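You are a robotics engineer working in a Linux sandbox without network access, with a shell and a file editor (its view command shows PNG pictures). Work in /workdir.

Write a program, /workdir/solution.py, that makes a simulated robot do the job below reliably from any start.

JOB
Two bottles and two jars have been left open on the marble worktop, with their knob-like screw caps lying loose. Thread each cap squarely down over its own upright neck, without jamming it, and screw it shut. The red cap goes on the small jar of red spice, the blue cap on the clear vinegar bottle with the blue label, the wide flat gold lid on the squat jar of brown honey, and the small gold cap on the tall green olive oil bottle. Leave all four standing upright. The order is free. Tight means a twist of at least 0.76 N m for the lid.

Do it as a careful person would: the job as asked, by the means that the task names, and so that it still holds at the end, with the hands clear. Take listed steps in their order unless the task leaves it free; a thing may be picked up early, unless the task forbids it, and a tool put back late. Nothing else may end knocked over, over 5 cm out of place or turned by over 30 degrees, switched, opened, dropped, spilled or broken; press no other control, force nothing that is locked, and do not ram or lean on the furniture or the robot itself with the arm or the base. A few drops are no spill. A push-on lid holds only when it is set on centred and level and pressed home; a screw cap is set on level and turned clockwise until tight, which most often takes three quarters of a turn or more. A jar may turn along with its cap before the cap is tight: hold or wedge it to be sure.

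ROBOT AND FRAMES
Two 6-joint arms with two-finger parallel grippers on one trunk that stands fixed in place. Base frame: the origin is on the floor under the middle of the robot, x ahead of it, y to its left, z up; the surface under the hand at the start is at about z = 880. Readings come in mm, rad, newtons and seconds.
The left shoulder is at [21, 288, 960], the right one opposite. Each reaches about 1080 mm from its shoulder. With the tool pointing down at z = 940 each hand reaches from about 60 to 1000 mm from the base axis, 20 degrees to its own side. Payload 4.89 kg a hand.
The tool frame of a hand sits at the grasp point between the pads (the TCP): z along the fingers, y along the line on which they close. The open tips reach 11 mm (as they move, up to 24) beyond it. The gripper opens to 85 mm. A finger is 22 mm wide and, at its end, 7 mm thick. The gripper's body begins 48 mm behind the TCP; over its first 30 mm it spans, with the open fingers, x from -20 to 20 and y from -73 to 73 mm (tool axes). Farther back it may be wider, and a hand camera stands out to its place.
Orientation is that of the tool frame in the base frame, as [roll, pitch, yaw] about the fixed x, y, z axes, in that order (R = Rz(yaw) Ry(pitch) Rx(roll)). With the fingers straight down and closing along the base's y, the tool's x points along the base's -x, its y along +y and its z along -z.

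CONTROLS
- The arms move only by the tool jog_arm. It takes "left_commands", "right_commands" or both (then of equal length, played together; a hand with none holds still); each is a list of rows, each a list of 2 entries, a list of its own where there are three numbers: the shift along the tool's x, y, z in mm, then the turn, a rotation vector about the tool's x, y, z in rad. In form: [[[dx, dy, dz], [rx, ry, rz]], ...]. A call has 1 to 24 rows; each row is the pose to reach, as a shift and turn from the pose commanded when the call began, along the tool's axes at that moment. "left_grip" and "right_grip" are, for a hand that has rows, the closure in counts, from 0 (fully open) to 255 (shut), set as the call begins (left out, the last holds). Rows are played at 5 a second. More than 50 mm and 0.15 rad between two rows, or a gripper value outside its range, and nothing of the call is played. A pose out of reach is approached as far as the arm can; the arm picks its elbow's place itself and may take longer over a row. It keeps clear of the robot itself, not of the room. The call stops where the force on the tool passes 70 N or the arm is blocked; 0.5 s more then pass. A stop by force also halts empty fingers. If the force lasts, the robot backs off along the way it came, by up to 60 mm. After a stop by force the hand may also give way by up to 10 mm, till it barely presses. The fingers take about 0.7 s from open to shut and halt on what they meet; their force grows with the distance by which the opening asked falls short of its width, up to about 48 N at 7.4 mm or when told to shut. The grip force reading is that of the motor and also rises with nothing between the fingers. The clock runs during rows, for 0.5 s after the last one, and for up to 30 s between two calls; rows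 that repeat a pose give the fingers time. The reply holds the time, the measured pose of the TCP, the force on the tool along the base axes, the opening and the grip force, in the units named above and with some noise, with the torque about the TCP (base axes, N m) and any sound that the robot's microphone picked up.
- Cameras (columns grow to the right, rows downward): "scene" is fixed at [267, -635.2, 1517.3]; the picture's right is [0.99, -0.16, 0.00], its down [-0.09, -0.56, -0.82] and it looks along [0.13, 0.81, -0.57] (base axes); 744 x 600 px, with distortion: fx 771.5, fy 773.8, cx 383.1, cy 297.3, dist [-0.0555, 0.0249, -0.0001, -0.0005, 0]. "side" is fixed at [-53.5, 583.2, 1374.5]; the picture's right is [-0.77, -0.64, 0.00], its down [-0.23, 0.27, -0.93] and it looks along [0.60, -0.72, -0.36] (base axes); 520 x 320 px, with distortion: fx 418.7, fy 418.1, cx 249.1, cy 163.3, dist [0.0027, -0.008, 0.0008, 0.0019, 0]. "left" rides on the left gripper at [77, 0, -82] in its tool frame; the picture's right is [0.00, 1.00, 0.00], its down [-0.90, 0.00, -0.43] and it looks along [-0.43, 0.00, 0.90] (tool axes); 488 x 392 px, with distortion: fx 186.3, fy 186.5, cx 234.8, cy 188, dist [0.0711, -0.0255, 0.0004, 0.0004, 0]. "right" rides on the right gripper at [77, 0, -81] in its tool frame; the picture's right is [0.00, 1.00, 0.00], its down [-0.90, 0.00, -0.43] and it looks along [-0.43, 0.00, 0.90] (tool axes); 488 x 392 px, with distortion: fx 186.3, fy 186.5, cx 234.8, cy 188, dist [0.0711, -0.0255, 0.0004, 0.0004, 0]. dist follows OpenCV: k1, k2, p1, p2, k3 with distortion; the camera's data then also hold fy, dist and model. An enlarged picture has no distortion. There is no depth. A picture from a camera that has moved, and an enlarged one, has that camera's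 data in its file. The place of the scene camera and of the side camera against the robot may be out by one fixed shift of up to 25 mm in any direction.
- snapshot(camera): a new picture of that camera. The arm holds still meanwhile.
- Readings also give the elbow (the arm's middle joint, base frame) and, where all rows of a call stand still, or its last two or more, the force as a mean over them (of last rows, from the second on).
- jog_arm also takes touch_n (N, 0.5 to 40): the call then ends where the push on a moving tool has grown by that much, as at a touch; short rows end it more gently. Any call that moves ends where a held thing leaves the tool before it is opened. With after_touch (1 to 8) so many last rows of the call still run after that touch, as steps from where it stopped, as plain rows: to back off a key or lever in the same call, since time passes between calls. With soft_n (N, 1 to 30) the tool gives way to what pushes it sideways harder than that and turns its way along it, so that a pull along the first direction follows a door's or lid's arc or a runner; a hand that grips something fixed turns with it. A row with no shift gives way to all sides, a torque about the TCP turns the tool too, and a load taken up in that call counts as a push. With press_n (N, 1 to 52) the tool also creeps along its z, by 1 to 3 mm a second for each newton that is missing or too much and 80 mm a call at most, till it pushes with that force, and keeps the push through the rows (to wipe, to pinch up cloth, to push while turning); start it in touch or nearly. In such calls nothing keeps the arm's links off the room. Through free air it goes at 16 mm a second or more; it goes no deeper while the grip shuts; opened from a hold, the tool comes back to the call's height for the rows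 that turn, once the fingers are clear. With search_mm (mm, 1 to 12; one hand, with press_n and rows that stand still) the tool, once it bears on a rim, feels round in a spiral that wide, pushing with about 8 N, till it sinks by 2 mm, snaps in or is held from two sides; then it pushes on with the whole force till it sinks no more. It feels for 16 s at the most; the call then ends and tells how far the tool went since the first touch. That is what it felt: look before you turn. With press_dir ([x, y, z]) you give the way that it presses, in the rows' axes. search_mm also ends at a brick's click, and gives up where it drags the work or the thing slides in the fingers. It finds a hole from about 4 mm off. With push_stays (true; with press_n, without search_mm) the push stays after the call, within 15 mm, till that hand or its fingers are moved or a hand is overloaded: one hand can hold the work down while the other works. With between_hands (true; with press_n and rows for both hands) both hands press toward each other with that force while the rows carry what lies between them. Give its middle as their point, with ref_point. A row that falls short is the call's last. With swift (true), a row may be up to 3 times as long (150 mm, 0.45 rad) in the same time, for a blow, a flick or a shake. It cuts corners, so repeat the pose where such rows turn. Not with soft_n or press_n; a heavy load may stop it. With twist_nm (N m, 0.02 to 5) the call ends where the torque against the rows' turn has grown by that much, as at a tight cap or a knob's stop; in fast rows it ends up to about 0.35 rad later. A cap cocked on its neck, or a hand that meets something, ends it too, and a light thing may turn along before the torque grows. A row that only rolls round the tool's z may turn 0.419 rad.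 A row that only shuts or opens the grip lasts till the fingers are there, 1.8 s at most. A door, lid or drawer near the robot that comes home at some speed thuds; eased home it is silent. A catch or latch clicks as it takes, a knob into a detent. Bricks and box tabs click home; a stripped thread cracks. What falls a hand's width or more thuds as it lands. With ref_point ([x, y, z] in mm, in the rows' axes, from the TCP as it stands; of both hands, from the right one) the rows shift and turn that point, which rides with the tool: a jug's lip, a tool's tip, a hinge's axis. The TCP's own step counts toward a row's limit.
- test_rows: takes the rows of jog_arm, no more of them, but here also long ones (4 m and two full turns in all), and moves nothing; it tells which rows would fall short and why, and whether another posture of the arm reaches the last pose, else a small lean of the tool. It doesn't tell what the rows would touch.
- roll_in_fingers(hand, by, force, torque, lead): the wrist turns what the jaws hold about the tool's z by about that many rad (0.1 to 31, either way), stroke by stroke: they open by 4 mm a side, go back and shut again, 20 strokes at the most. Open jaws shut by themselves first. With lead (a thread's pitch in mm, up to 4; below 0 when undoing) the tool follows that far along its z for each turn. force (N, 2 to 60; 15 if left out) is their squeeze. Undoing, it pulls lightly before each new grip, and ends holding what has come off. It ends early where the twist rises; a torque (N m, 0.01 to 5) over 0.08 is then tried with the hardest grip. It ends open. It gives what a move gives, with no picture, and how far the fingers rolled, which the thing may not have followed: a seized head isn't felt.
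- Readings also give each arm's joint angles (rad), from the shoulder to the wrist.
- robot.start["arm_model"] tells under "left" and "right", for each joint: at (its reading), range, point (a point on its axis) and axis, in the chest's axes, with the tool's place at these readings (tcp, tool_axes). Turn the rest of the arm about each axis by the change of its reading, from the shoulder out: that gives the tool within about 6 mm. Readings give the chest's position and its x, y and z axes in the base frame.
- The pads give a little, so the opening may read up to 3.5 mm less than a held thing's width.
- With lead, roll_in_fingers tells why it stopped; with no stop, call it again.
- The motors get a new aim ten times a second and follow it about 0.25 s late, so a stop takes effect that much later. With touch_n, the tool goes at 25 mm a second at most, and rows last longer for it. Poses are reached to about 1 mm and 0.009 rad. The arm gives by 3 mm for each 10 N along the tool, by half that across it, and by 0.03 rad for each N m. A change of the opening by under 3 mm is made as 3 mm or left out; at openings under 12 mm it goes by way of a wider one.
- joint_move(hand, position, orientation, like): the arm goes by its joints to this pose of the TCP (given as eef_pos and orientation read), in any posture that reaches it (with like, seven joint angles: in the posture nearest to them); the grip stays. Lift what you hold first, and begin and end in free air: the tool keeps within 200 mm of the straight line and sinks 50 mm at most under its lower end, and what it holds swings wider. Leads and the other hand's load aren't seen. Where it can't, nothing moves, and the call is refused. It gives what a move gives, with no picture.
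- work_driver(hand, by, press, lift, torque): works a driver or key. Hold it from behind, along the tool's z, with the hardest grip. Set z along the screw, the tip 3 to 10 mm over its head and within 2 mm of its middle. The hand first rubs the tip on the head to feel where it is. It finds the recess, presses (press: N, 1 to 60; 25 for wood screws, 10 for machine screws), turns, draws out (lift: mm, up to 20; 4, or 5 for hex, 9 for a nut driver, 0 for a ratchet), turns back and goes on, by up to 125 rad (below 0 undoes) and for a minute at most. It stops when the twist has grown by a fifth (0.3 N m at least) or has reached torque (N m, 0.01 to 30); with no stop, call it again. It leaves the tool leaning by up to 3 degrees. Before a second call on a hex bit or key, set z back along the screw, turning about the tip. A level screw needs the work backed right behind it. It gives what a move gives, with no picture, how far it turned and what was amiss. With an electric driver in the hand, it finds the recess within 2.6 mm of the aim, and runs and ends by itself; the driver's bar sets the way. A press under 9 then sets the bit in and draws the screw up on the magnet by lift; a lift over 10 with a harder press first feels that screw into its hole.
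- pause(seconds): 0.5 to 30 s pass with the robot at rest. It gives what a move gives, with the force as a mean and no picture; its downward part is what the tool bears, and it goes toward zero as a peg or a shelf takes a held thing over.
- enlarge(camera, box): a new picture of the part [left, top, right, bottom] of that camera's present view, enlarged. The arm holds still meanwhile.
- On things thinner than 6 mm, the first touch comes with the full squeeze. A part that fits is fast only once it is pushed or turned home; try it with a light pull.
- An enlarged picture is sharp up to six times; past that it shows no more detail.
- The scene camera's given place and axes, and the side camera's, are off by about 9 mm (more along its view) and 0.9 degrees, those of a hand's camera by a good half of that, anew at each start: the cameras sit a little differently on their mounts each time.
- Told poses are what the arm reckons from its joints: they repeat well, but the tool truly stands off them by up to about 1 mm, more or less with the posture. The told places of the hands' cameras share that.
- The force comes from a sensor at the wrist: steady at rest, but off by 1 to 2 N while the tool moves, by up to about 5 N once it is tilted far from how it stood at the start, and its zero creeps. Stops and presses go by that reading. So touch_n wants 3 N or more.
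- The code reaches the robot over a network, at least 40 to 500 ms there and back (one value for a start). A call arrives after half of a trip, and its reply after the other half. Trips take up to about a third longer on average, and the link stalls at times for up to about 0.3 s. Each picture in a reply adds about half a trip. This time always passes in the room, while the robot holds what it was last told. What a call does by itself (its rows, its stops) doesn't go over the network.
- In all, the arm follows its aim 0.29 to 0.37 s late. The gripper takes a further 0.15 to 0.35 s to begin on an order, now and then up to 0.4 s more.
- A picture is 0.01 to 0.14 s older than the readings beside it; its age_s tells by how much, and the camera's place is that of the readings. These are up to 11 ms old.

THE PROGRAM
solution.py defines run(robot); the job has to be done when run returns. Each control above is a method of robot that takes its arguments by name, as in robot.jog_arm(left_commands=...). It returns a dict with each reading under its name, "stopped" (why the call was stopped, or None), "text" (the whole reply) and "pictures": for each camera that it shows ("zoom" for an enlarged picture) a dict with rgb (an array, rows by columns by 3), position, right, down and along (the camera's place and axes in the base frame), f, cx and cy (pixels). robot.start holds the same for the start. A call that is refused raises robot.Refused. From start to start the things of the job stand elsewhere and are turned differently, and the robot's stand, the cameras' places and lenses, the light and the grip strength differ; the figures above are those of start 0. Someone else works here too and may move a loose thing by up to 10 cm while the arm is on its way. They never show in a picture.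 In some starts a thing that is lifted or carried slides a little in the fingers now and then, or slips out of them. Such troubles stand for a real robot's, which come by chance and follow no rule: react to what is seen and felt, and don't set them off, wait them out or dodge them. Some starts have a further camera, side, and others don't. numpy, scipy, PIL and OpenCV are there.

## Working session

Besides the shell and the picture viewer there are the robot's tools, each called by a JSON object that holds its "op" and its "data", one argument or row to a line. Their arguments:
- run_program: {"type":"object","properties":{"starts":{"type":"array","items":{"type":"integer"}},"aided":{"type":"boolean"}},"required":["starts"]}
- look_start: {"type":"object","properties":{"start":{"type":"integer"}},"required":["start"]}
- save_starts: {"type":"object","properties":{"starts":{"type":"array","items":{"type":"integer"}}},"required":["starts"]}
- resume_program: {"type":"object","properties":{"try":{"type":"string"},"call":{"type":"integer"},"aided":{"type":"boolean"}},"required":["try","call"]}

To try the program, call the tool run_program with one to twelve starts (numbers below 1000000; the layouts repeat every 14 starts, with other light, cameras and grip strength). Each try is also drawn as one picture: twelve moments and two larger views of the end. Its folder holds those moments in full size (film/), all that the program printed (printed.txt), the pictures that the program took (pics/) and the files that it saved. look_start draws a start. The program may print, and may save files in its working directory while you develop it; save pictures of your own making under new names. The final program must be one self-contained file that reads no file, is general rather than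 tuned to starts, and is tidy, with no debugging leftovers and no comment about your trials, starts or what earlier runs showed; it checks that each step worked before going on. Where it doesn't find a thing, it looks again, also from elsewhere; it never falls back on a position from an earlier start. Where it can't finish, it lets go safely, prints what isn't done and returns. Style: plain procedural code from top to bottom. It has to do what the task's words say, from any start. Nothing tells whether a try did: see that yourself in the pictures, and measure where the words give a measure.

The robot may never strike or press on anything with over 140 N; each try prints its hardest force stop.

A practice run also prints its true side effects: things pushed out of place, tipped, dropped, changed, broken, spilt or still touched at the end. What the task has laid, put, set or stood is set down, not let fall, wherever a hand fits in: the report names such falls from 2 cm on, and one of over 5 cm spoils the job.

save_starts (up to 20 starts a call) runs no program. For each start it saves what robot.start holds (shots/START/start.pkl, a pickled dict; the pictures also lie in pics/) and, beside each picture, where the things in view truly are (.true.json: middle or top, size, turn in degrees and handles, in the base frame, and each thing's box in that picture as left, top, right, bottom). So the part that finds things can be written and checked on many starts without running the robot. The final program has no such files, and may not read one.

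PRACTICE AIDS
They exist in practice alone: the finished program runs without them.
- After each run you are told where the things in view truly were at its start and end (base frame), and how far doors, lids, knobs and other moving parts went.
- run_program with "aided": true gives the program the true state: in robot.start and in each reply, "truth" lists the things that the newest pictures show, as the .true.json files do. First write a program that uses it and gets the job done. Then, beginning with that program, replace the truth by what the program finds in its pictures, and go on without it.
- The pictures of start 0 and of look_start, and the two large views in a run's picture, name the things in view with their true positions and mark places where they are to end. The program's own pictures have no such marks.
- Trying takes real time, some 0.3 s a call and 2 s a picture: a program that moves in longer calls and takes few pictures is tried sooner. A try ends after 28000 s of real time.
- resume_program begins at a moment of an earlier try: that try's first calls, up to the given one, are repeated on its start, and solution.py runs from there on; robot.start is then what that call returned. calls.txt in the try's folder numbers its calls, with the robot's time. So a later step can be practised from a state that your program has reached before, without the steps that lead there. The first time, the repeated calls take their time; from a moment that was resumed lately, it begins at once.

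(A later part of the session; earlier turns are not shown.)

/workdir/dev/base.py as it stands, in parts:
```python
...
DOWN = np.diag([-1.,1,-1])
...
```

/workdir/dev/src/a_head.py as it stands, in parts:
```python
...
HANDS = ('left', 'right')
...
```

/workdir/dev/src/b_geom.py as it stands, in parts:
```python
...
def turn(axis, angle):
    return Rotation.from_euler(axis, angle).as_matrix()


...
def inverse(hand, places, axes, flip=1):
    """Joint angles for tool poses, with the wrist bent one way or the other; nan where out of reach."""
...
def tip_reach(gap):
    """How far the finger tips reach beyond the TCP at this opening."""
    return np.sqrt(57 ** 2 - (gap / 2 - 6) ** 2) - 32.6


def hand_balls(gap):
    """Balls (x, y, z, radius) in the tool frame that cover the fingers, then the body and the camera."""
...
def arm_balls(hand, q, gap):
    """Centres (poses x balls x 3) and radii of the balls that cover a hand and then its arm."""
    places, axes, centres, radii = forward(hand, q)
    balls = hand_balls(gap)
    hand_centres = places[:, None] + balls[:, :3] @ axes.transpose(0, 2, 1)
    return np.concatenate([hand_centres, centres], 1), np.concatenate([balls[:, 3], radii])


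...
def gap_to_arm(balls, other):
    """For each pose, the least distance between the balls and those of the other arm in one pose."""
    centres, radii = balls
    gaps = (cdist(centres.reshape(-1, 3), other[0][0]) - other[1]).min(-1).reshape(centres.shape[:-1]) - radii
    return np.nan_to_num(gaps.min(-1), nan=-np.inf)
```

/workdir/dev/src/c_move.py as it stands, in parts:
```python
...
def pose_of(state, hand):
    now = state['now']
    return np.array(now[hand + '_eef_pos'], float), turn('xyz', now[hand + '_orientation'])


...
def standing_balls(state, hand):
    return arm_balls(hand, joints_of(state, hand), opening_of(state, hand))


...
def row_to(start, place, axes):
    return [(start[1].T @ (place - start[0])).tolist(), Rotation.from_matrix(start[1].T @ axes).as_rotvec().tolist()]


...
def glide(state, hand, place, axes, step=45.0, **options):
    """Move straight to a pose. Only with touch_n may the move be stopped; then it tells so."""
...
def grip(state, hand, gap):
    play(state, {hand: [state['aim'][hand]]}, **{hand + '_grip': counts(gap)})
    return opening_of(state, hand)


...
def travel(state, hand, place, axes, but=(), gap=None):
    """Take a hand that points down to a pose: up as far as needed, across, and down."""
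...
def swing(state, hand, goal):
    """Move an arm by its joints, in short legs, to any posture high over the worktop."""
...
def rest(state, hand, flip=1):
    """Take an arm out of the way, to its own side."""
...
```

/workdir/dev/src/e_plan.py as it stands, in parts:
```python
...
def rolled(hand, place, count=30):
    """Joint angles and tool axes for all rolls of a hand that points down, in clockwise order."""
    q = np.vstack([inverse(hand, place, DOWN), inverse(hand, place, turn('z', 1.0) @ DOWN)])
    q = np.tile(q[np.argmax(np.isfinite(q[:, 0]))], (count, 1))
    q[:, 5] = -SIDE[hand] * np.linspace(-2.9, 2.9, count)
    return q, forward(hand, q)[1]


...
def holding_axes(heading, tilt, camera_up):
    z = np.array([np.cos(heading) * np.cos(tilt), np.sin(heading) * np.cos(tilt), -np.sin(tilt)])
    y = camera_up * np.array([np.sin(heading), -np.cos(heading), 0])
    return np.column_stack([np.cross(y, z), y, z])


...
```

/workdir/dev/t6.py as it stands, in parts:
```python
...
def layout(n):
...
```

```bash
cd /workdir/dev; cat src/c_move.py src/d_see.py
```

```text
# ---------------------------------------------------------------- moving

def pose_of(state, hand):
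    now = state['now']
    return np.array(now[hand + '_eef_pos'], float), turn('xyz', now[hand + '_orientation'])


def joints_of(state, hand):
    return np.delete(np.array(state['now'][hand + '_joint angles'], float), 2)


def opening_of(state, hand):
    return float(np.clip(state['now'][hand + '_finger_gap'], 0, 85))


def twist_of(state, hand):
    return state['now'][hand + '_wrist_torque'][2]


def standing_balls(state, hand):
    return arm_balls(hand, joints_of(state, hand), opening_of(state, hand))


def room_for(state, hand, q, but=(), gap=None):
    """For each row of joint angles, the distance to the things and (less a margin) to the other arm."""
    balls = arm_balls(hand, q, opening_of(state, hand) if gap is None else gap)
    return np.minimum(gap_to_posts(balls, posts_around(state, but)),
                      gap_to_arm(balls, standing_balls(state, OTHER[hand])))


def row_to(start, place, axes):
    return [(start[1].T @ (place - start[0])).tolist(), Rotation.from_matrix(start[1].T @ axes).as_rotvec().tolist()]


def play(state, paths, **options):
    """Run each hand through its list of poses. Returns why the robot stopped early, or None."""
    count = max(len(poses) for poses in paths.values())
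    paths = {hand: poses + poses[-1:] * (count - len(poses)) for hand, poses in paths.items()}
    for first in range(0, count, 21):
        rows = {hand + '_commands': [row_to(state['aim'][hand], *pose) for pose in poses[first:first + 21]]
                for hand, poses in paths.items()}
        state['now'] = now = state['robot'].jog_arm(**rows, **options)
        short = 'out of reach' in now['text']
        for hand, poses in paths.items():
            state['aim'][hand] = poses[first:first + 21][-1]
            if now['stopped'] or short or 'press_n' in options:
                place, axes = pose_of(state, hand)
                load = now[hand + '_force'][2] if 'press_n' in options else 0
                state['aim'][hand] = (place - 0.3 * load * UP, axes)
        if short:
            raise RuntimeError('an arm fell short of its pose')
        if now['stopped']:
            return now['stopped']
    return None


def line(start, end, step=45.0, swivel=0.14):
    """Poses along a straight line, no more than a step or a swivel apart."""
    spin = Rotation.from_matrix(start[1].T @ end[1]).as_rotvec()
    count = int(max(np.linalg.norm(end[0] - start[0]) / step, np.linalg.norm(spin) / swivel)) + 1
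    return [(start[0] + (end[0] - start[0]) * t, start[1] @ Rotation.from_rotvec(spin * t).as_matrix())
            for t in np.arange(1, count + 1) / count]


def glide(state, hand, place, axes, step=45.0, **options):
    """Move straight to a pose. Only with touch_n may the move be stopped; then it tells so."""
    poses = line(state['aim'][hand], (place, axes), step)
    stopped = play(state, {hand: poses + poses[-1:]}, **options)
    if stopped and 'touch_n' not in options:
        raise RuntimeError(f'the {hand} hand was stopped on its way')
    return stopped


def settle(state, hand, place, axes):
    """Take out what is left between the measured pose and the wanted one."""
    for _ in range(3):
        measured = pose_of(state, hand)
        shift, spin = row_to(measured, place, axes)
        if np.linalg.norm(shift) < 0.6 and np.linalg.norm(spin[:2]) < 0.007:
            break
        state['aim'][hand] = measured
        glide(state, hand, place, axes)
    state['aim'][hand] = (place, axes)


def counts(gap):
    return int(np.clip(255 * (1 - gap / 85), 0, 255))


def grip(state, hand, gap):
    play(state, {hand: [state['aim'][hand]]}, **{hand + '_grip': counts(gap)})
    return opening_of(state, hand)


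def crossing(hand, start, end):
    """Poses along a straight line, with the hand rolled the way round that the last joint allows."""
    ends = np.vstack([inverse(hand, *start), inverse(hand, *end)])
    if np.isnan(ends).any():
        raise RuntimeError(f'the {hand} hand cannot reach its pose')
    change = ends[1] - ends[0]
    spin = max(abs(change[5] - change[0]), np.abs(change[1:5]).max() / 2,
               Rotation.from_matrix(start[1].T @ end[1]).magnitude())
    count = int(max(np.linalg.norm(end[0] - start[0]) / 45, spin / 0.13)) + 2
    axes = forward(hand, np.linspace(*ends, count))[1]
    return list(zip(np.linspace(start[0], end[0], count)[1:], axes[1:]))


def travel(state, hand, place, axes, but=(), gap=None):
    """Take a hand that points down to a pose: up as far as needed, across, and down."""
    start = state['aim'][hand]
    low = max(start[0][2], place[2])
    ends = np.vstack([inverse(hand, *start), inverse(hand, place, axes)])
    near = np.linalg.norm(place[:2] - start[0][:2]) < 15 and abs(ends[1, 5] - ends[0, 5]) < 0.2
    tight = room_for(state, hand, ends, but).min()
    for height in np.arange(low if near else max(low, state['table'] + 60), state['table'] + 500, 20):
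        over_start, over_end = (np.append(start[0][:2], height), start[1]), (np.append(place[:2], height), axes)
        if np.isnan(inverse(hand, *over_start)).any() or np.isnan(inverse(hand, *over_end)).any():
            break
        across = crossing(hand, over_start, over_end)
        dense = [p for a, b in zip([over_start] + across, across) for p in line(a, b, 15, 0.1)]
        q = inverse(hand, np.array([p for p, _ in dense]), np.array([a for _, a in dense]))
        if room_for(state, hand, q, but).min() >= (min(tight - 3, 25) if near else 25):
            rise = line(start, over_start) + [over_start] if height > start[0][2] + 2 else []
            sink = [over_end] + line(over_end, (place, axes), 35) if height > place[2] + 2 else []
            options = {} if gap is None else {hand + '_grip': counts(gap)}
            if play(state, {hand: rise + across + sink + [(place, axes)]}, **options):
                raise RuntimeError(f'the {hand} hand was stopped on its way')
            return
    raise RuntimeError(f'there is no clear way for the {hand} hand')


def swing_route(state, hand, goal):
    """Joint waypoints that keep the arm high over the worktop and clear of everything known."""
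    start = joints_of(state, hand)
    margin = min(25, room_for(state, hand, np.array([start, goal])).min() - 2)
    other, posts = standing_balls(state, OTHER[hand]), posts_around(state)

    def clear(a, b, spacing=0.04):
        balls = arm_balls(hand, np.linspace(a, b, 2 + int(np.abs(b - a).max() / spacing)), 85)
        if gap_to_level(balls, 230, state['table'] + 175).min() < 0 or gap_to_posts(balls, posts).min() < margin:
            return False
        centres, radii = balls
        own = np.linalg.norm(centres[:, :-30, None] - centres[:, None, -30:-14], axis=-1)
        return (own - radii[:-30, None] - radii[-30:-14]).min() > 10 and gap_to_arm(balls, other).min() > margin + 10

    if clear(start, goal):
        return [start, goal]
    random = np.random.default_rng(0)
    for spread in np.linspace(0.15, 1.2, 1500):
        shares = np.sort(random.uniform(0.1, 0.9, (random.integers(1, 3), 1)), 0)
        vias = start + shares * (goal - start) + spread * random.normal(size=(len(shares), 6)) * [.6, .6, .6, 1, 1, 1]
        route = [start, *vias, goal]
        if np.all((vias > JOINT_LOW) & (vias < JOINT_HIGH)) and np.abs(vias[:, 4]).min() > 0.3:
            if all(clear(a, b, spacing) for spacing in (0.4, 0.04) for a, b in zip(route, route[1:])):
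                return route
    raise RuntimeError(f'there is no clear way for the {hand} arm')


def swing(state, hand, goal):
    """Move an arm by its joints, in short legs, to any posture high over the worktop."""
    if np.abs(joints_of(state, hand) - goal).max() < 0.03:
        return
    route = swing_route(state, hand, goal)
    for a, b in zip(route, route[1:]):
        for q in np.linspace(a, b, 2 + int(np.abs(b - a).max() / 1.2))[1:]:
            if abs(q[4]) < 0.25:
                continue
            places, axes = forward(hand, q)[:2]
            state['now'] = state['robot'].joint_move(
                hand=hand, position=places[0].tolist(), like=np.insert(q, 2, 0).tolist(),
                orientation=Rotation.from_matrix(axes[0]).as_euler('xyz').tolist())
            state['aim'][hand] = (places[0], axes[0])
            if state['now']['stopped'] or np.abs(joints_of(state, hand) - q).max() > 0.3:
                state['aim'][hand] = pose_of(state, hand)
                raise RuntimeError(f'the {hand} arm was stopped on its way')


def rest(state, hand, flip=1):
    """Take an arm out of the way, to its own side."""
    q = joints_of(state, hand)
    if flip > 0 and q[4] > 0 and pose_of(state, hand)[1][2, 2] < -0.85:
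        if np.abs(q - REST[1]).max() > 0.03:
            places, axes = forward(hand, REST[1])[:2]
            travel(state, hand, places[0], axes[0])
    else:
        swing(state, hand, REST[flip])


# ---------------------------------------------------------------- seeing

def picture(state, hand, zoom, middle):
    """An enlarged picture round a direction (tool axes), with the camera's place as seen from the TCP."""
    whole = state['robot'].start['pictures'][hand]
    height, width = whole['rgb'].shape[:2]
    ray = np.asarray(middle, float) @ CAMERA_AXES
    half = np.array([width, height]) / (2 * zoom)
    centre = np.clip(whole['f'] * ray[:2] / ray[2] + [whole['cx'], whole['cy']], half, [width, height] - half)
    box = np.concatenate([centre - half, centre + half])
    view = dict(state['robot'].enlarge(camera=hand, box=box.tolist())['pictures']['zoom'])
    view['axes'] = Rotation.from_matrix(np.column_stack([view['right'], view['down'], view['along']])).as_matrix()
    view['position'] = pose_of(state, hand)[0] + view['axes'] @ CAMERA_AXES.T @ CAMERA_PLACE
    view['hand'] = hand
    return view


def mounted(view, mount):
    """The camera's true place and axes, given how it sits on its mount (shift and turn)."""
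    return view['position'] + view['axes'] @ mount[:3], view['axes'] @ Rotation.from_rotvec(mount[3:6]).as_matrix()


def project(view, mount, points):
    centre, axes = mounted(view, mount)
    local = (points - centre) @ axes
    return view['f'] * local[..., :2] / np.maximum(local[..., 2:], 1e-3) + [view['cx'], view['cy']]


def unproject(view, mount, pixels, z):
    centre, axes = mounted(view, mount)
    rays = (pixels - [view['cx'], view['cy']]) / view['f'] @ axes[:, :2].T + axes[:, 2]
    return centre + rays * (z - centre[2]) / rays[..., 2:]


def seen_from_above(view, mount, image, xs, ys, z):
    """An image of this view laid onto the level z; nan outside the picture and where the fingers may be."""
    image = image.astype(np.float32)
    image[max(int(view['cy'] + 0.12 * view['f']), 0):] = np.nan
    points = np.stack(np.broadcast_arrays(xs[:, None], ys[None, :], z), -1)
    pixels = np.clip(project(view, mount, points), -9, 9999).astype(np.float32)
    return cv2.remap(image, pixels, None, cv2.INTER_LINEAR, borderValue=(np.nan,) * 4)


def matches(a, b, reach, half=14):
    """Rows (i, j in a, i, j in b) of patches of grain that two maps share."""
    found = []
    margin = half + reach
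    for i, j in itertools.product(*(range(margin, n - margin, 16) for n in a.shape)):
        window = np.s_[i - half:i + half + 1, j - half:j + half + 1]
        if not (np.isfinite(a[i, j] + b[i, j]) and 0.004 < a[window].std() < 0.1 and np.isfinite(b[window]).all()):
            continue
        around = np.nan_to_num(b[i - margin:i + margin + 1, j - margin:j + margin + 1])
        score = cv2.matchTemplate(around, a[window], cv2.TM_CCOEFF_NORMED)
        u, v = np.unravel_index(score.argmax(), score.shape)
        if score[u, v] > 0.65 and 0 < u < 2 * reach and 0 < v < 2 * reach:
            s = score[u - 1:u + 2, v - 1:v + 2]
            mixed = (s[0, 2] + s[2, 0] - s[2, 2] - s[0, 0]) / 4
            bend = [[2 * s[1, 1] - s[2, 1] - s[0, 1], mixed], [mixed, 2 * s[1, 1] - s[1, 2] - s[1, 0]]]
            if np.linalg.eigvalsh(bend)[0] > 0.02:
                du, dv = np.linalg.solve(bend, [(s[2, 1] - s[0, 1]) / 2, (s[1, 2] - s[1, 0]) / 2])
                found.append([i, j, i + u + du - reach, j + v + dv - reach])
    return np.reshape(found, (-1, 4))


def fit_mount(views):
    """The camera's shift and turn on its mount, and the worktop's rise, that make the marble's grain agree."""
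    cell = 1.5
    xs, ys = np.arange(180, 850, cell), np.arange(-700, 700, cell)
    spread = np.array([6, 6, 6, 0.01, 0.01, 0.01, 3])
    mount = np.zeros(7)
    for reach, scales in ((30, (4, 1)), (5, (0.7,))):
        z = WORKTOP + mount[6]
        grains = []
        for view in views:
            flat = seen_from_above(view, mount, np.log(view['rgb'].mean(2) + 10), xs, ys, z)
            grains.append(cv2.GaussianBlur(flat, (5, 5), 0.8) - cv2.GaussianBlur(flat, (17, 17), 4))
        pairs = []
        for i, j in itertools.combinations(range(len(views)), 2):
            found = matches(grains[i], grains[j], reach) * cell + [xs[0], ys[0]] * 2
            pairs.append([(views[k], project(views[k], mount, np.insert(ends, 2, z, axis=1)))
                          for k, ends in ((i, found[:, :2]), (j, found[:, 2:]))])

        def misfit(guess):
            ends = [[unproject(view, guess, pixels, WORKTOP + guess[6]) for view, pixels in pair] for pair in pairs]
            return np.concatenate([(a - b)[:, :2].ravel() for a, b in ends] + [guess / spread])

        for scale in scales:
            fit = least_squares(misfit, mount, loss='cauchy', f_scale=scale, x_scale=spread)
            mount = fit.x
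    print('DBG mount', mount.round(4), len(fit.fun) // 2, np.median(np.abs(fit.fun)))
    return mount if np.sum(np.abs(fit.fun) < 1) > 200 else None


def ramp(x, zero, one):
    return np.clip((x - zero) / (one - zero), 0, 1)


def white_of(views):
    """The colour of the marble's brighter half, which stands for white."""
    pixels = np.concatenate([view['rgb'][::4, ::4].reshape(-1, 3) for view in views]).astype(float)
    return np.median(pixels[pixels.sum(1) >= np.median(pixels.sum(1))], 0)


def colour_map(view, colour):
    """How much each pixel looks like this colour, from 0 to 1."""
    balanced = cv2.GaussianBlur(view['rgb'], (3, 3), 0.7) / white_of([view])
    h, s, v = cv2.split(cv2.cvtColor(balanced.astype(np.float32), cv2.COLOR_RGB2HSV))
    middle, half, soft = {'red': (2, 14, 5), 'gold': (49, 10, 5), 'blue': (222, 16, 10), 'green': (105, 35, 12),
                          'brown': (5, 25, 20)}[colour]
    hue = ramp(np.abs((h - middle + 180) % 360 - 180), half + soft, half)
    if colour == 'red':
        return hue * ramp(s, 0.3, 0.5) * ramp(v, 0.45, 0.65)
    if colour == 'green':
        return hue * ramp(s, 0.08, 0.22) * ramp(v, 0.05, 0.15)
    if colour == 'brown':
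        return (0.3 + 0.7 * hue * ramp(s, 0.08, 0.25)) * ramp(v, 0.5, 0.3)
    return hue * (ramp(s, 0.25, 0.45) if colour == 'gold' else ramp(s, 0.12, 0.35)) * ramp(v, 0.2, 0.35)


def ring_kernel(inner, outer, cell):
    """Offsets from the middle as complex numbers, and which of them lie between two radii."""
    steps = np.arange(-int(outer / cell), int(outer / cell) + 1) * cell
    offsets = steps[:, None] + 1j * steps[None, :]
    return offsets, (np.abs(offsets) >= inner) & (np.abs(offsets) <= outer)


def edge_field(view, mount, xs, ys, z):
    """Edges on the level z as complex numbers: twice the angle of their normal, and a strength up to 1."""
    flat = cv2.GaussianBlur(seen_from_above(view, mount, np.log(view['rgb'] + 25.0), xs, ys, z), (5, 5), 1.1)
    along_x, along_y = np.nan_to_num(np.gradient(flat, axis=(0, 1)))
    field = ((along_x + 1j * along_y) ** 2).sum(2)
    return field / (np.abs(field) + 0.02 ** 2), np.isfinite(flat[..., 0])


def ring_search(state, views, xy, z, rings, reach, cell):
    """The place within reach of xy round which edges on the level z run in rings, and how well (up to 1)."""
    offsets, inside = ring_kernel(*rings, cell)
    rim = len(offsets) // 2
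    span = np.arange(-rim - int(reach / cell), rim + int(reach / cell) + 1) * cell
    fields, seen = zip(*(edge_field(view, state['mount'][view['hand']], xy[0] + span, xy[1] + span, z)
                         for view in views))
    field = np.sum(fields, 0)
    support = np.maximum(fftconvolve(np.sum(seen, 0), inside, 'valid'), inside.sum() * min(len(views), 2))
    score = fftconvolve(field, inside * np.exp(-2j * np.angle(offsets)), 'valid').real / support
    u, v = np.unravel_index(score.argmax(), score.shape)
    centre = complex(span[u + rim], span[v + rim])

    strong = np.abs(field) > 0.4
    points = (span[:, None] + 1j * span[None, :])[strong]
    normals = np.exp(0.5j * np.angle(field[strong]))
    across = np.column_stack([-normals.imag, normals.real])
    for tolerance in (3, 2, 1.5, 1, 1, 1):
        arms = points - centre
        miss = (arms * normals.conj()).imag
        weight = (np.abs(arms) > rings[0]) * (np.abs(arms) < rings[1]) * np.abs(field[strong]) ** 2
        weight = weight / (1 + (miss / tolerance) ** 2) ** 2
        centre += complex(*np.linalg.solve(across.T @ (across * weight[:, None]) + np.eye(2),
                                           across.T @ (weight * miss)))
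    return xy + [centre.real, centre.imag], score[u, v]


def looks_of(state, name):
    """What shows of a thing from above: its top's height, its ring radii, its colour and coloured patches."""
    thing = THINGS[name]
    if name in VESSELS and name not in state['capped']:
        return thing['height'] - 4, thing['rings'], thing['colour'], thing['patches']
    cap = CAPS[thing.get('cap', name)]
    top = thing['height'] + (3 if name in VESSELS else -3)
    return top, cap['rings'], cap['colour'], [(top, 0.45 * cap['width'], 0.7)]


def colour_score(state, views, name, xs, ys):
    """For a grid of places, how well all views agree that the thing's colour is there, and how many see it."""
    _, rings, colour, patches = looks_of(state, name)
    cell = xs[1] - xs[0]
    total, count = np.zeros((2, len(xs), len(ys)))
    for view in views:
        mask = cv2.GaussianBlur(colour_map(view, colour), (0, 0), view['f'] / 300)
        for height, radius, share in patches:
            flat = seen_from_above(view, state['mount'][view['hand']], mask, xs, ys, state['table'] + height)
            disc = ring_kernel(0, radius, cell)[1]
            seen = cv2.filter2D(np.isfinite(flat).astype(np.float32), -1, disc / disc.sum()) > 0.9
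            found = np.minimum(cv2.filter2D(np.nan_to_num(flat), -1, disc / disc.sum()) / share, 1)
            if name in CAPS:
                border = ring_kernel(rings[1] + 2, rings[1] + 10, cell)[1]
                found *= ramp(cv2.filter2D(np.nan_to_num(flat), -1, border / border.sum()), 0.6, 0.1)
            total += seen * np.log(np.maximum(found, 0) + 0.1) / len(patches)
            count += seen / len(patches)
    return np.exp((total + np.log(0.1)) / (count + 1)), count


def find(state, views, name, found):
    """Where a thing stands, by its colour and its round top, apart from those found already; or None."""
    xs, ys = np.arange(200, 720, 4.0), np.arange(-620, 560, 4.0)
    score = colour_score(state, views, name, xs, ys)[0]
    for other, xy in found.items():
        apart = (THINGS[name]['width'] + THINGS[other]['width']) / 2 - 8
        score[np.hypot(xs[:, None] - xy[0], ys - xy[1]) < apart] = 0
    top, rings = looks_of(state, name)[:2]
    candidates = []
    for _ in range(4):
        u, v = np.unravel_index(score.argmax(), score.shape)
        xy, roundness = ring_search(state, views, np.array([xs[u], ys[v]]), state['table'] + top, rings,
                                    12 if name in CAPS else 24, 0.8)
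        candidates.append(((score[u, v] - 0.1) * roundness, score[u, v], roundness, xy))
        score[np.hypot(xs[:, None] - xs[u], ys - ys[v]) < 30] = 0
    print('DBG find', name, [(round(a, 2), round(b, 2), round(c, 2), d.round(1).tolist()) for a, b, c, d in candidates])
    _, colourful, roundness, xy = max(candidates, key=lambda candidate: candidate[0])
    return xy if colourful > 0.3 and roundness > 0.12 else None


def squareness(state, view, xy):
    """The direction that the faces of the square bottle point in, from the edges of its shoulder."""
    offsets, inside = ring_kernel(26, 40, 0.5)
    span = offsets[:, 0].real
    field = edge_field(view, state['mount'][view['hand']], xy[0] + span, xy[1] + span, state['table'] + 200)[0]
    return np.angle(np.sum(field[inside] ** 2)) / 4
```

```bash
cd /workdir/dev; cat src/e_plan.py t6.py; cat build.sh
```

```text
# ---------------------------------------------------------------- planning

def rolled(hand, place, count=30):
    """Joint angles and tool axes for all rolls of a hand that points down, in clockwise order."""
    q = np.vstack([inverse(hand, place, DOWN), inverse(hand, place, turn('z', 1.0) @ DOWN)])
    q = np.tile(q[np.argmax(np.isfinite(q[:, 0]))], (count, 1))
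    q[:, 5] = -SIDE[hand] * np.linspace(-2.9, 2.9, count)
    return q, forward(hand, q)[1]


def column(place, top):
    """Places from this one straight up to a height."""
    return place + np.arange(0, max(top - place[2], 1), 25)[:, None] * UP


def plan_look(state, hand, name):
    """The lowest pose, near the present roll, with the camera straight over a thing and room round the hand."""
    top = state['table'] + looks_of(state, name)[0]
    camera = CAMERA_PLACE + CAMERA_AXES @ state['mount'][hand][:3]
    now = state['aim'][hand][1]
    rolls = [turn('z', a + np.arctan2(-now[1, 0], -now[0, 0])) @ DOWN for a in np.radians(np.arange(0, 360, 15))]
    options = []
    for distance, axes in itertools.product(range(165, 440, 30), rolls):
        place = np.append(state['place'][name], top + distance) - axes @ camera
        q = inverse(hand, place, axes)[0]
        if np.isfinite(q).all():
            options.append((distance + 25 * abs(q[5] - joints_of(state, hand)[5]), place, axes))
    for _, place, axes in sorted(options, key=lambda option: option[0]):
        if room_for(state, hand, inverse(hand, column(place, state['table'] + 340), axes)).min() > 25:
            return place, axes
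    raise RuntimeError(f'there is no room to look at the {name}')


def plan_pick(state, hand, name):
    """The roll at which the open fingers have most room round a cap, and that room."""
    width = CAPS[name]['width']
    place = np.append(state['place'][name], state['table'] + tip_reach(width + 16))
    q, axes = rolled(hand, place, 60)
    posts = posts_around(state, [name])
    room = np.array([gap_to_posts(arm_balls(hand, inverse(hand, column(place, state['table'] + 340), a), width + 16),
                                  posts).min() for a in axes])
    best = np.argmax(np.minimum(room, 30) - np.nan_to_num(np.abs(q[:, 5] - joints_of(state, hand)[5])))
    return axes[best], room[best]


def longest_run(good):
    """The slice of the longest run of true values."""
    edges = np.flatnonzero(np.diff(np.concatenate([[0], good, [0]]))).reshape(-1, 2)
    return slice(*max(edges, key=lambda run: run[1] - run[0], default=(0, 0)))


def work_spots(state, name, capper):
    """Places at or near a vessel's own where the capping hand can turn: (merit, place, its balls, their room)."""
    vessel, home = VESSELS[name], state['place'][name]
    width = CAPS[vessel['cap']]['width']
    posts = posts_around(state, [name, vessel['cap']])
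    radius = vessel['outline'][0][0]
    spots = []
    for length, angle in [(0, 0)] + list(itertools.product((25, 45, 65), np.radians(np.arange(90, 271, 22.5)))):
        spot = home + length * np.array([np.cos(angle), np.sin(angle)])
        way = np.insert(np.linspace(home, spot, 8), 2, state['table'], axis=1)[:, None]
        slide = gap_to_posts((way, radius), posts)
        if length and (slide.min() < min(10, slide[0] - 1) or spot[0] < state['front']):
            continue
        place = np.append(spot, state['table'] + vessel['height'] - 12 + tip_reach(width))
        balls = arm_balls(capper, rolled(capper, place)[0], width + 10)
        room = gap_to_posts(balls, posts)
        run = longest_run(room > 12)
        if run.stop - run.start >= 8:
            spots.append((min(run.stop - run.start, 20) - 0.15 * length - 4 * (length > 0), spot, balls, room))
    return sorted(spots, key=lambda spot: -spot[0])


def holding_axes(heading, tilt, camera_up):
    z = np.array([np.cos(heading) * np.cos(tilt), np.sin(heading) * np.cos(tilt), -np.sin(tilt)])
    y = camera_up * np.array([np.sin(heading), -np.cos(heading), 0])
    return np.column_stack([np.cross(y, z), y, z])


def holding_places(state, name, xy, axes, height):
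    """The holding hand's TCP round a vessel, drawn back from it, and high over that."""
    closed = np.append(xy, state['table'] + height) - (tip_reach(VESSELS[name]['width']) - 15) * axes[:, 2]
    ahead = axes[:, 2] * [1, 1, 0] / np.hypot(*axes[:2, 2])
    back = closed - (VESSELS[name]['width'] / 2 + 45) * ahead
    lowest = min(height - 60, height + 100 * axes[2, 0])
    return closed, back, back + (215 - lowest) * UP


def plan_hold(state, name, capper):
    """The best way to hold a vessel from the side while the capper turns over it; None if there is none."""
    vessel, home, holder = VESSELS[name], state['place'][name], OTHER[capper]
    posts, own = posts_around(state, [name, vessel['cap']]), posts_of(state, [name])
    headings = np.radians(np.arange(-80, 81, 10))
    if name == 'oil bottle':
        headings = [a for a in state['faces'] + np.arange(-2, 3) * np.pi / 2 if abs(a) < 1.75]
    gap = min(85, vessel['width'] + 24)
    plans = []
    for merit, spot, capper_balls, capper_room in work_spots(state, name, capper)[:3]:
        holds = []
        for heading, tilt, camera_up, height, flip in itertools.product(
                headings, np.radians([8, 13, 20, 30]), (1, -1), vessel['grips'], (-1, 1)):
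            axes = holding_axes(heading, tilt, camera_up)
            closed, back, high = holding_places(state, name, home, axes, height)
            slid = closed + np.append(spot - home, 0)
            way = np.vstack([np.linspace(slid, closed, 3), np.linspace(closed, back, 5), np.linspace(back, high, 8)])
            q = inverse(holder, way, axes, flip)
            if np.isnan(q).any() or np.abs(np.diff(q, axis=0)).max() > 0.5:
                continue
            centres, radii = balls = arm_balls(holder, q, gap)
            room = min(gap_to_posts(balls, posts).min(), gap_to_level(balls, 230, state['table']).min() + 3,
                       gap_to_level(balls, home[0] + 70, state['table'] + 70).min() + 10,
                       gap_to_level((centres[-1], radii), 230, state['table'] + 175) + 10,
                       gap_to_posts((centres[3:, FINGER_BALLS:], radii[FINGER_BALLS:]), own).min() + 10)
            if room > 7:
                holds.append((min(room, 25) - 3 * abs(heading) - 5 * tilt + 4 * abs(np.sin(q[0, 4])), axes, height, q))
        for ease, axes, height, q in sorted(holds, key=lambda hold: -hold[0])[:60]:
            between = gap_to_arm(capper_balls, arm_balls(holder, q[0], vessel['width']))
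            run = longest_run((capper_room > 12) & (between > 12))
            if run.stop - run.start >= 8:
                score = merit + ease + 0.5 * min(run.stop - run.start, 26) + 0.6 * min(between[run].min(), 30)
                plans.append(dict(score=score, name=name, capper=capper, holder=holder, home=home, spot=spot, gap=gap,
                                  axes=axes, height=height, high=q[-1], rolls=run, ease=ease, between=between[run].min()))
    return max(plans, key=lambda plan: plan['score'], default=None)


import pickle,json,glob,time,sys
for f in ('a_head','b_geom','c_move','d_see','e_plan'): exec(open(f'src/{f}.py').read())
np.set_printoptions(suppress=True,linewidth=200,precision=2)
def layout(n):
    th={}
    for f in glob.glob(f'../shots/{n}/pics/*.true.json'):
        for t in json.load(open(f))['things']: th[t['name']]=t
    place={k:np.array(th[v]['centre'][:2]) for k,v in {'spice jar':'spice jar','honey jar':'honey jar','vinegar bottle':'bottle of white vinegar','oil bottle':'olive oil bottle'}.items()}
    caps={'red cap':(370,40),'blue cap':(370,-100),'gold lid':(380,150),'small gold cap':(380,270)}
    which={32:'blue cap',39:'red cap',60:'gold lid',33:'small gold cap'}[int(th['lid']['size'][0])]
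    sh=np.array(th['lid']['centre'][:2])-caps[which]
    place.update({k:v+sh for k,v in caps.items()})
    st=dict(place=place,table=880.,capped=set(),faces=(np.radians(th['olive oil bottle']['yaw'])+np.pi/4)%(np.pi/2)-np.pi/4,front=min(p[0] for p in place.values()),now={},aim={},mount={h:np.zeros(7) for h in HANDS})
    for h in HANDS: put(st,h,REST[1])
    return st
def put(st,h,q,gap=85):
    p,R=forward(h,q)[:2]; st['aim'][h]=(p[0],R[0])
    st['now'].update({h+'_joint angles':np.insert(q,2,0),h+'_finger_gap':gap,h+'_eef_pos':p[0],h+'_orientation':Rotation.from_matrix(R[0]).as_euler('xyz')})
if __name__=='__main__':
  print(CAMERA_AXES, [forward('left',REST[f])[:2] for f in (1,-1)])
  for n in [0,1,3,4,5,6,7,8,9,10,11,12,13]:
    st=layout(n)
    for name,v in VESSELS.items():
        out=[]
        for capper in HANDS:
            t=time.time(); P=plan_hold(st,name,capper); room=plan_pick(st,capper,v['cap'])[1]
            if P is None: out.append(f'{capper[0]}: none'); continue
            z=P['axes'][:,2]
            try: r=len(swing_route(st,P['holder'],P['high']))
            except RuntimeError: r='X'
            out.append(f"{capper[0]}: {P['score']:.0f} pick{room:.0f} sh{np.linalg.norm(P['spot']-P['home']):.0f} az{np.degrees(np.arctan2(z[1],z[0])):.0f} t{np.degrees(np.arcsin(-z[2])):.0f} u{P['axes'][2,0]:.0f} h{P['height']} q5={P['high'][4]:.1f} n{P['rolls'].stop-P['rolls'].start} e{P['ease']:.0f} b{P['between']:.0f} r{r} {time.time()-t:.0f}s")
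        print(n,name[:3],' | '.join(out))
        st['capped'].add(name); del st['place'][v['cap']]
#!/bin/bash
cd /workdir/dev; cat "$@" > ../solution.py
```

View /workdir/start0/pics/000_scene.png

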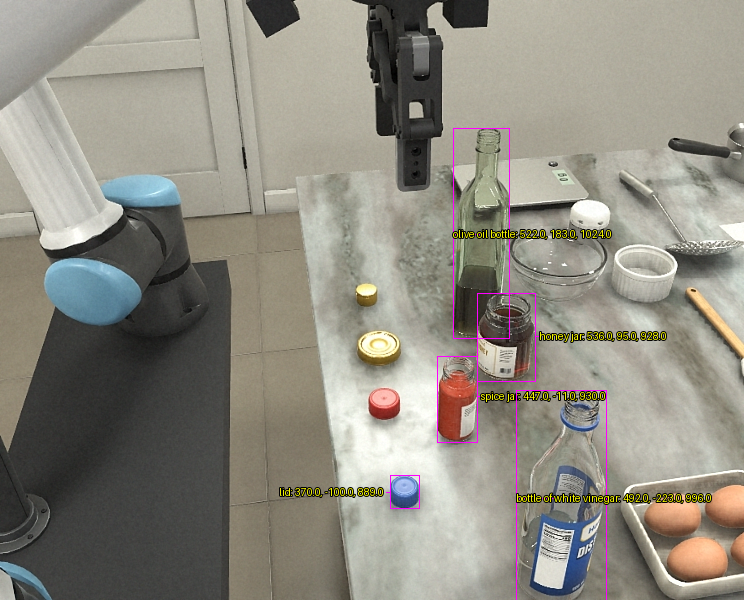

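```bash
cd /workdir/dev; python3 - <<'E'
exec(open('t6.py').read().split("if __name__")[0])
for n in [0,1,3,4,5,6,7,8,9,10,11,12,13]:
    st=layout(n)
    print(n,{k[:9]:v.round().astype(int).tolist() for k,v in st['place'].items()}, round(np.degrees(st['faces'])))
E
cat ../shots/0/pics/*scene.true.json | head -c 3000
```

```text
0 {'spice jar': [447, -11], 'honey jar': [536, 95], 'vinegar b': [492, -223], 'oil bottl': [522, 183], 'red cap': [370, 40], 'blue cap': [370, -100], 'gold lid': [380, 150], 'small gol': [380, 270]} -20
1 {'spice jar': [459, -149], 'honey jar': [511, -24], 'vinegar b': [521, -358], 'oil bottl': [529, 199], 'red cap': [370, -60], 'blue cap': [370, -200], 'gold lid': [380, 50], 'small gol': [380, 170]} -22
3 {'spice jar': [499, -87], 'honey jar': [513, 16], 'vinegar b': [448, -413], 'oil bottl': [526, 219], 'red cap': [370, -60], 'blue cap': [370, -200], 'gold lid': [380, 50], 'small gol': [380, 170]} 15
4 {'spice jar': [442, -123], 'honey jar': [474, 6], 'vinegar b': [449, -247], 'oil bottl': [494, 206], 'red cap': [370, -10], 'blue cap': [370, -150], 'gold lid': [380, 100], 'small gol': [380, 220]} -3
5 {'spice jar': [438, -89], 'honey jar': [425, 116], 'vinegar b': [442, -307], 'oil bottl': [494, 224], 'red cap': [320, -10], 'blue cap': [320, -150], 'gold lid': [330, 100], 'small gol': [330, 220]} 4
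6 {'spice jar': [425, -143], 'honey jar': [496, 22], 'vinegar b': [411, -436], 'oil bottl': [441, 154], 'red cap': [320, -60], 'blue cap': [320, -200], 'gold lid': [330, 50], 'small gol': [330, 170]} 9
7 {'spice jar': [420, -23], 'honey jar': [512, 136], 'vinegar b': [478, -279], 'oil bottl': [509, 303], 'red cap': [370, 40], 'blue cap': [370, -100], 'gold lid': [380, 150], 'small gol': [380, 270]} -33
8 {'spice jar': [417, -205], 'honey jar': [437, -57], 'vinegar b': [416, -394], 'oil bottl': [481, 121], 'red cap': [320, -60], 'blue cap': [320, -200], 'gold lid': [330, 50], 'small gol': [330, 170]} -37
9 {'spice jar': [437, -4], 'honey jar': [504, 150], 'vinegar b': [471, -332], 'oil bottl': [470, 273], 'red cap': [370, -10], 'blue cap': [370, -150], 'gold lid': [380, 100], 'small gol': [380, 220]} 18
10 {'spice jar': [375, -76], 'honey jar': [469, 72], 'vinegar b': [404, -204], 'oil bottl': [457, 187], 'red cap': [320, -10], 'blue cap': [320, -150], 'gold lid': [330, 100], 'small gol': [330, 220]} 5
11 {'spice jar': [316, -121], 'honey jar': [442, 59], 'vinegar b': [326, -394], 'oil bottl': [422, 203], 'red cap': [320, -60], 'blue cap': [320, -200], 'gold lid': [330, 50], 'small gol': [330, 170]} -19
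12 {'spice jar': [397, -49], 'honey jar': [479, 134], 'vinegar b': [500, -59], 'oil bottl': [434, 267], 'red cap': [320, -10], 'blue cap': [320, -150], 'gold lid': [330, 100], 'small gol': [330, 220]} -12
13 {'spice jar': [305, -86], 'honey jar': [446, -30], 'vinegar b': [422, -285], 'oil bottl': [444, 114], 'red cap': [320, -10], 'blue cap': [320, -150], 'gold lid': [330, 100], 'small gol': [330, 220]} 9
{"time_s": 0.0, "things": [{"name": "spice jar", "centre": [447.0, -11.0, 930.0], "size": [43.0, 43.0, 100.0], "yaw": 130.0, "tilt": 0, "foot_top_z": [880.0, 980.0], "box": [437, 356, 477, 442]}, {"name": "honey jar", "centre": [536.0, 95.0, 928.0], "size": [70.0, 70.0, 96.0], "yaw": -90.0, "tilt": 0, "foot_top_z": [880.0, 976.0], "box": [477, 293, 535, 381]}, {"name": "bottle of white vinegar", "centre": [492.0, -223.0, 996.0], "size": [66.0, 66.0, 233.0], "yaw": 58.0, "tilt": 0, "foot_top_z": [880.0, 1113.0], "box": [516, 390, 606, 606]}, {"name": "olive oil bottle", "centre": [522.0, 183.0, 1024.0], "size": [62.0, 62.0, 288.0], "yaw": -110.0, "tilt": 0, "foot_top_z": [880.0, 1168.0], "box": [453, 128, 509, 338]}, {"name": "lid", "centre": [370.0, -100.0, 889.0], "size": [32.0, 32.0, 18.0], "yaw": 90.0, "tilt": 0, "foot_top_z": [880.0, 898.0], "box": [390, 475, 419, 508]}]}
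```

```bash
cd /workdir/dev; cat > t7.py <<'E'
exec(open('t6.py').read().split("if __name__")[0])
def hb(p,R,gap):
    b=hand_balls(gap); return (p+b[:,:3]@R.T)[None],b[:,3]
for name,capgap in (('spice jar',49),('honey jar',70)):
  V=VESSELS[name]; w=CAPS[V['cap']]['width']
  for h in (40,48,56,64):
    for tilt in (0,4,8,13):
      for depth in (15,10):
        R=holding_axes(0,np.radians(tilt),1); p=np.array([0,0,h])-(tip_reach(V['width'])-depth)*R[:,2]
        H=hb(p,R,V['width'])
        floor=(H[0][0,:,2]-H[1]).min()
        g=[];who=[]
        for a in np.arange(0,360,15):
            C=hb(np.array([0,0,V['height']-12+tip_reach(w)]),turn('z',np.radians(a))@DOWN,capgap)
            d=cdist(C[0][0],H[0][0])-C[1][:,None]-H[1]; g.append(d.min()); who.append(np.unravel_index(d.argmin(),d.shape))
        if floor>3: print(name[:3],h,tilt,depth,'floor %.0f'%floor,np.round(g[:13]).astype(int), [(int(a),int(b)) for a,b in who[:13:3]])
for i,b in enumerate(hand_balls(49)):
    if i>=23 : print(i,b)
E
python3 t7.py
```

```text
spi 40 13 15 floor 7 [23 24 23 17  8  2  4  2  8 17 23 24 27] [(46, 46), (39, 46), (40, 46), (32, 46), (23, 43)]
spi 40 13 10 floor 8 [22 25 23 22 12  7  8  7 12 22 23 25 28] [(46, 46), (39, 46), (33, 46), (32, 46), (0, 20)]
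spi 48 8 15 floor 6 [23 20 18 19 15 10 12 10 15 19 18 20 23] [(2, 43), (24, 20), (40, 46), (24, 43), (23, 43)]
spi 48 8 10 floor 7 [24 21 19 20 20 15 16 15 20 20 19 21 25] [(46, 46), (25, 20), (33, 46), (23, 43), (0, 20)]
spi 48 13 15 floor 15 [15 17 16 16  6  0  2  0  6 16 16 17 20] [(46, 46), (24, 20), (40, 46), (24, 43), (0, 20)]
spi 48 13 10 floor 16 [14 18 16 17 10  5  7  5 10 17 16 18 22] [(46, 46), (24, 20), (40, 46), (24, 43), (23, 43)]
spi 56 4 15 floor 7 [19 15 13 14 13 14 17 14 13 14 13 15 19] [(2, 43), (24, 20), (33, 46), (24, 43), (0, 20)]
spi 56 4 10 floor 7 [20 18 15 16 15 16 19 16 15 16 15 18 20] [(2, 30), (25, 20), (23, 20), (23, 43), (0, 7)]
spi 56 8 15 floor 14 [15 13 11 12 11  8 10  8 11 12 11 13 17] [(46, 46), (24, 20), (40, 46), (24, 43), (23, 43)]
spi 56 8 10 floor 15 [16 15 13 13 13 13 15 13 13 13 13 15 19] [(46, 46), (25, 20), (33, 46), (23, 43), (23, 30)]
spi 56 13 15 floor 23 [ 7 10  8  9  5 -1  0 -1  5  9  8 10 14] [(46, 46), (24, 20), (41, 46), (24, 43), (23, 43)]
spi 56 13 10 floor 24 [ 6 11 10 10  9  3  4  3  9 10 10 12 17] [(46, 46), (24, 20), (41, 46), (24, 43), (0, 20)]
spi 64 0 15 floor 8 [13 11  9 10  9 10 14 10  9 10  9 11 13] [(2, 30), (24, 20), (23, 20), (24, 43), (0, 7)]
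spi 64 0 10 floor 8 [13 13 12 12 12 12 15 12 12 12 12 13 13] [(1, 29), (25, 20), (23, 20), (23, 43), (1, 6)]
spi 64 4 15 floor 15 [12  9  7  7  7  8 12  8  7  7  7  9 12] [(2, 30), (24, 20), (23, 20), (24, 43), (0, 7)]
spi 64 4 10 floor 15 [13 12  9 10  9 10 13 10  9 10  9 12 13] [(2, 30), (25, 20), (23, 20), (23, 43), (0, 7)]
spi 64 8 15 floor 22 [ 8  7  5  5  5  6  8  6  5  5  5  7 12] [(46, 46), (24, 20), (34, 46), (24, 43), (23, 43)]
spi 64 8 10 floor 23 [ 8 10  7  8  7  8 12  8  7  8  7 10 12] [(46, 46), (25, 20), (23, 20), (23, 43), (23, 30)]
spi 64 13 15 floor 31 [-1  4  2  3  2 -4 -2 -4  2  3  2  4  9] [(46, 46), (24, 20), (41, 46), (24, 43), (23, 43)]
spi 64 13 10 floor 32 [-2  4  4  5  4  1  3  1  4  5  4  7 10] [(46, 46), (24, 20), (41, 46), (24, 43), (23, 30)]
hon 40 13 15 floor 6 [ 16  20  20  12  -2 -12  -9 -12  -2  12  20  21  24] [(46, 46), (39, 46), (39, 46), (32, 46), (23, 43)]
hon 40 13 10 floor 7 [15 19 21 15  2 -7 -5 -7  2 15 21 22 26] [(46, 46), (39, 46), (39, 46), (32, 46), (23, 43)]
hon 48 8 15 floor 5 [16 17 16 15  5 -4 -2 -4  5 15 16 17 21] [(46, 46), (25, 21), (39, 46), (23, 44), (23, 43)]
hon 48 8 10 floor 6 [16 18 17 17  9  1  3  1  9 17 17 18 24] [(46, 46), (23, 20), (39, 46), (25, 43), (23, 43)]
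hon 48 13 15 floor 14 [  8  12  14  11  -2 -12 -10 -12  -2  11  14  14  18] [(46, 46), (25, 21), (40, 46), (23, 44), (0, 20)]
hon 48 13 10 floor 15 [ 7 11 14 13  1 -7 -5 -7  1 13 14 15 21] [(46, 46), (25, 21), (40, 46), (23, 44), (23, 43)]
hon 56 4 15 floor 7 [15 12 11 11 10  3  4  3 10 11 11 12 17] [(46, 46), (23, 20), (39, 46), (25, 43), (23, 43)]
hon 56 4 10 floor 7 [16 15 12 13 13  8  9  8 13 13 12 15 18] [(46, 46), (23, 20), (39, 46), (25, 43), (0, 7)]
hon 56 8 15 floor 13 [ 8 10  9  9  4 -4 -2 -4  4  9  9 10 15] [(46, 46), (25, 21), (40, 46), (23, 44), (23, 43)]
hon 56 8 10 floor 14 [ 8 12 10 11  9  1  2  1  9 11 10 12 17] [(46, 46), (23, 20), (40, 46), (25, 43), (23, 30)]
hon 56 13 15 floor 22 [  0   5   7   5  -2 -12 -10 -12  -2   5   7   7  12] [(46, 46), (25, 21), (40, 46), (23, 44), (23, 43)]
hon 56 13 10 floor 23 [-1  4  7  8  1 -7 -5 -7  1  8  7  9 16] [(46, 46), (23, 20), (40, 46), (25, 43), (23, 43)]
hon 64 0 15 floor 8 [10  8  7  7  8  8 10  8  8  7  7  8 10] [(2, 30), (23, 20), (33, 46), (25, 43), (0, 7)]
hon 64 0 10 floor 8 [10 10  9 10 10 12 15 12 10 10  9 10 10] [(0, 25), (23, 20), (40, 46), (25, 43), (2, 2)]
hon 64 4 15 floor 15 [ 7  6  5  5  7  2  4  2  7  5  5  6 10] [(46, 46), (23, 20), (40, 46), (25, 43), (0, 7)]
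hon 64 4 10 floor 15 [ 8  9  7  7  8  7  8  7  8  7  7  9 10] [(46, 46), (23, 20), (33, 46), (25, 43), (23, 30)]
hon 64 8 15 floor 21 [ 0  4  3  3  4 -4 -2 -4  4  3  3  4  9] [(46, 46), (23, 20), (40, 46), (25, 43), (0, 7)]
hon 64 8 10 floor 22 [0 5 5 5 6 1 3 1 6 5 5 7 9] [(46, 46), (23, 20), (40, 46), (25, 43), (0, 7)]
hon 64 13 15 floor 30 [ -8  -2   1   1  -3 -13 -10 -13  -3   1   1   2   8] [(46, 46), (23, 20), (41, 46), (25, 43), (23, 43)]
hon 64 13 10 floor 31 [-9 -3  3  3  1 -8 -6 -8  1  3  3  5  8] [(46, 46), (23, 20), (41, 46), (25, 43), (23, 30)]
23 [-8.   28.   17.81  4.  ]
24 [ 0.   28.   17.81  4.  ]
25 [ 8.   28.   17.81  4.  ]
26 [-5.   31.    9.31  7.  ]
27 [-5.   31.   -1.69  7.  ]
28 [ -5.    31.   -12.69   7.  ]
29 [ 5.   31.    9.31  7.  ]
30 [ 5.   31.   -1.69  7.  ]
31 [  5.    31.   -12.69   7.  ]
32 [-10.    45.5  -28.69  11.  ]
33 [-10.    49.67 -43.7   11.  ]
34 [-10.    53.83 -58.71  11.  ]
35 [-10.    58.   -73.72  11.  ]
36 [-10.    32.5  -25.69  11.  ]
37 [-10.    24.25 -44.84  11.  ]
38 [-10.  16. -64.  11.]
39 [ 10.    45.5  -28.69  11.  ]
40 [ 10.    49.67 -43.7   11.  ]
41 [ 10.    53.83 -58.71  11.  ]
42 [ 10.    58.   -73.72  11.  ]
43 [ 10.    32.5  -25.69  11.  ]
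44 [ 10.    24.25 -44.84  11.  ]
45 [ 10.  16. -64.  11.]
46 [ 79.   0. -96.  22.]
47 [  55.    0. -112.   10.]
48 [  0. -12. -67.  21.]
49 [  0. -26. -83.  20.]
50 [-43.  -6. -91.  13.]
51 [ -43.   -6. -107.   13.]
52 [  0.  12. -67.  21.]
53 [  0.  26. -83.  20.]
54 [-43.   6. -91.  13.]
55 [ -43.    6. -107.   13.]
56 [  26.    0. -110.   14.]
57 [  18.38   18.38 -110.     14.  ]
58 [   0.   26. -110.   14.]
59 [ -18.38   18.38 -110.     14.  ]
60 [ -26.    0. -110.   14.]
61 [ -18.38  -18.38 -110.     14.  ]
62 [  -0.  -26. -110.   14.]
63 [  18.38  -18.38 -110.     14.  ]
```

```bash
cd /workdir/dev; cat > e8.py <<'E'

def run(robot):
    state=dict(robot=robot,now=robot.start,aim={},place={},table=880.,capped=set())
    for h in HANDS: state['aim'][h]=pose_of(state,h)
    holder,capper='left','right'
    base=np.array([420.,0,1150.])
    R=holding_axes(np.radians(-40),np.radians(8),1)
    p=base+[0,0,48]-(tip_reach(43)-11)*R[:,2]
    rest(state,capper)
    for flip in (-1,1):
        q=inverse(holder,p,R,flip)[0]; print(flip,q)
    q=inverse(holder,p,R,-1)[0]
    swing(state,holder,q); grip(state,holder,43)
    print('holder',pose_of(state,holder)[0]-p, state['now']['text'][:200])
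    c=base+[0,0,88+tip_reach(39)]
    qs,axes=rolled(capper,c)
    travel(state,capper,c+[0,0,120],axes[15],gap=49)
    for k in (15,17,19,21,23):
        glide(state,capper,c+[0,0,120],axes[k])
        ps=[(c+[0,0,d],axes[k]) for d in (80,60,40,30,20,15,10,5,0,-5,-10,-15,-20,-30)]
        gaps=[gap_to_arm(arm_balls(capper,inverse(capper,*pp),49),standing_balls(state,holder))[0] for pp in ps]
        r=robot.test_rows(right_commands=[row_to(state['aim'][capper],*pp) for pp in ps])
        print(k,np.round(gaps),r['text'][:500])
    for d in (40,20,10,0):
        try:
            s=glide(state,capper,c+[0,0,d],axes[23],touch_n=5)
        except RuntimeError as e: s=e
        print(d,s,pose_of(state,capper)[0]-c,state['now']['text'][:150])
    robot.snapshot(camera='scene')
    for k in range(22,4,-2):
        try:
            s=glide(state,capper,c,axes[k],touch_n=5)
        except RuntimeError as e: s=e
        print(k,s,(pose_of(state,capper)[0]-c).round(1),gap_to_arm(standing_balls(state,capper),standing_balls(state,holder)).round(),state['now']['text'][:100])
    robot.snapshot(camera='scene')
E
./build.sh src/a_head.py src/b_geom.py src/c_move.py src/d_see.py src/e_plan.py e8.py
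```

```text
(no output)
```

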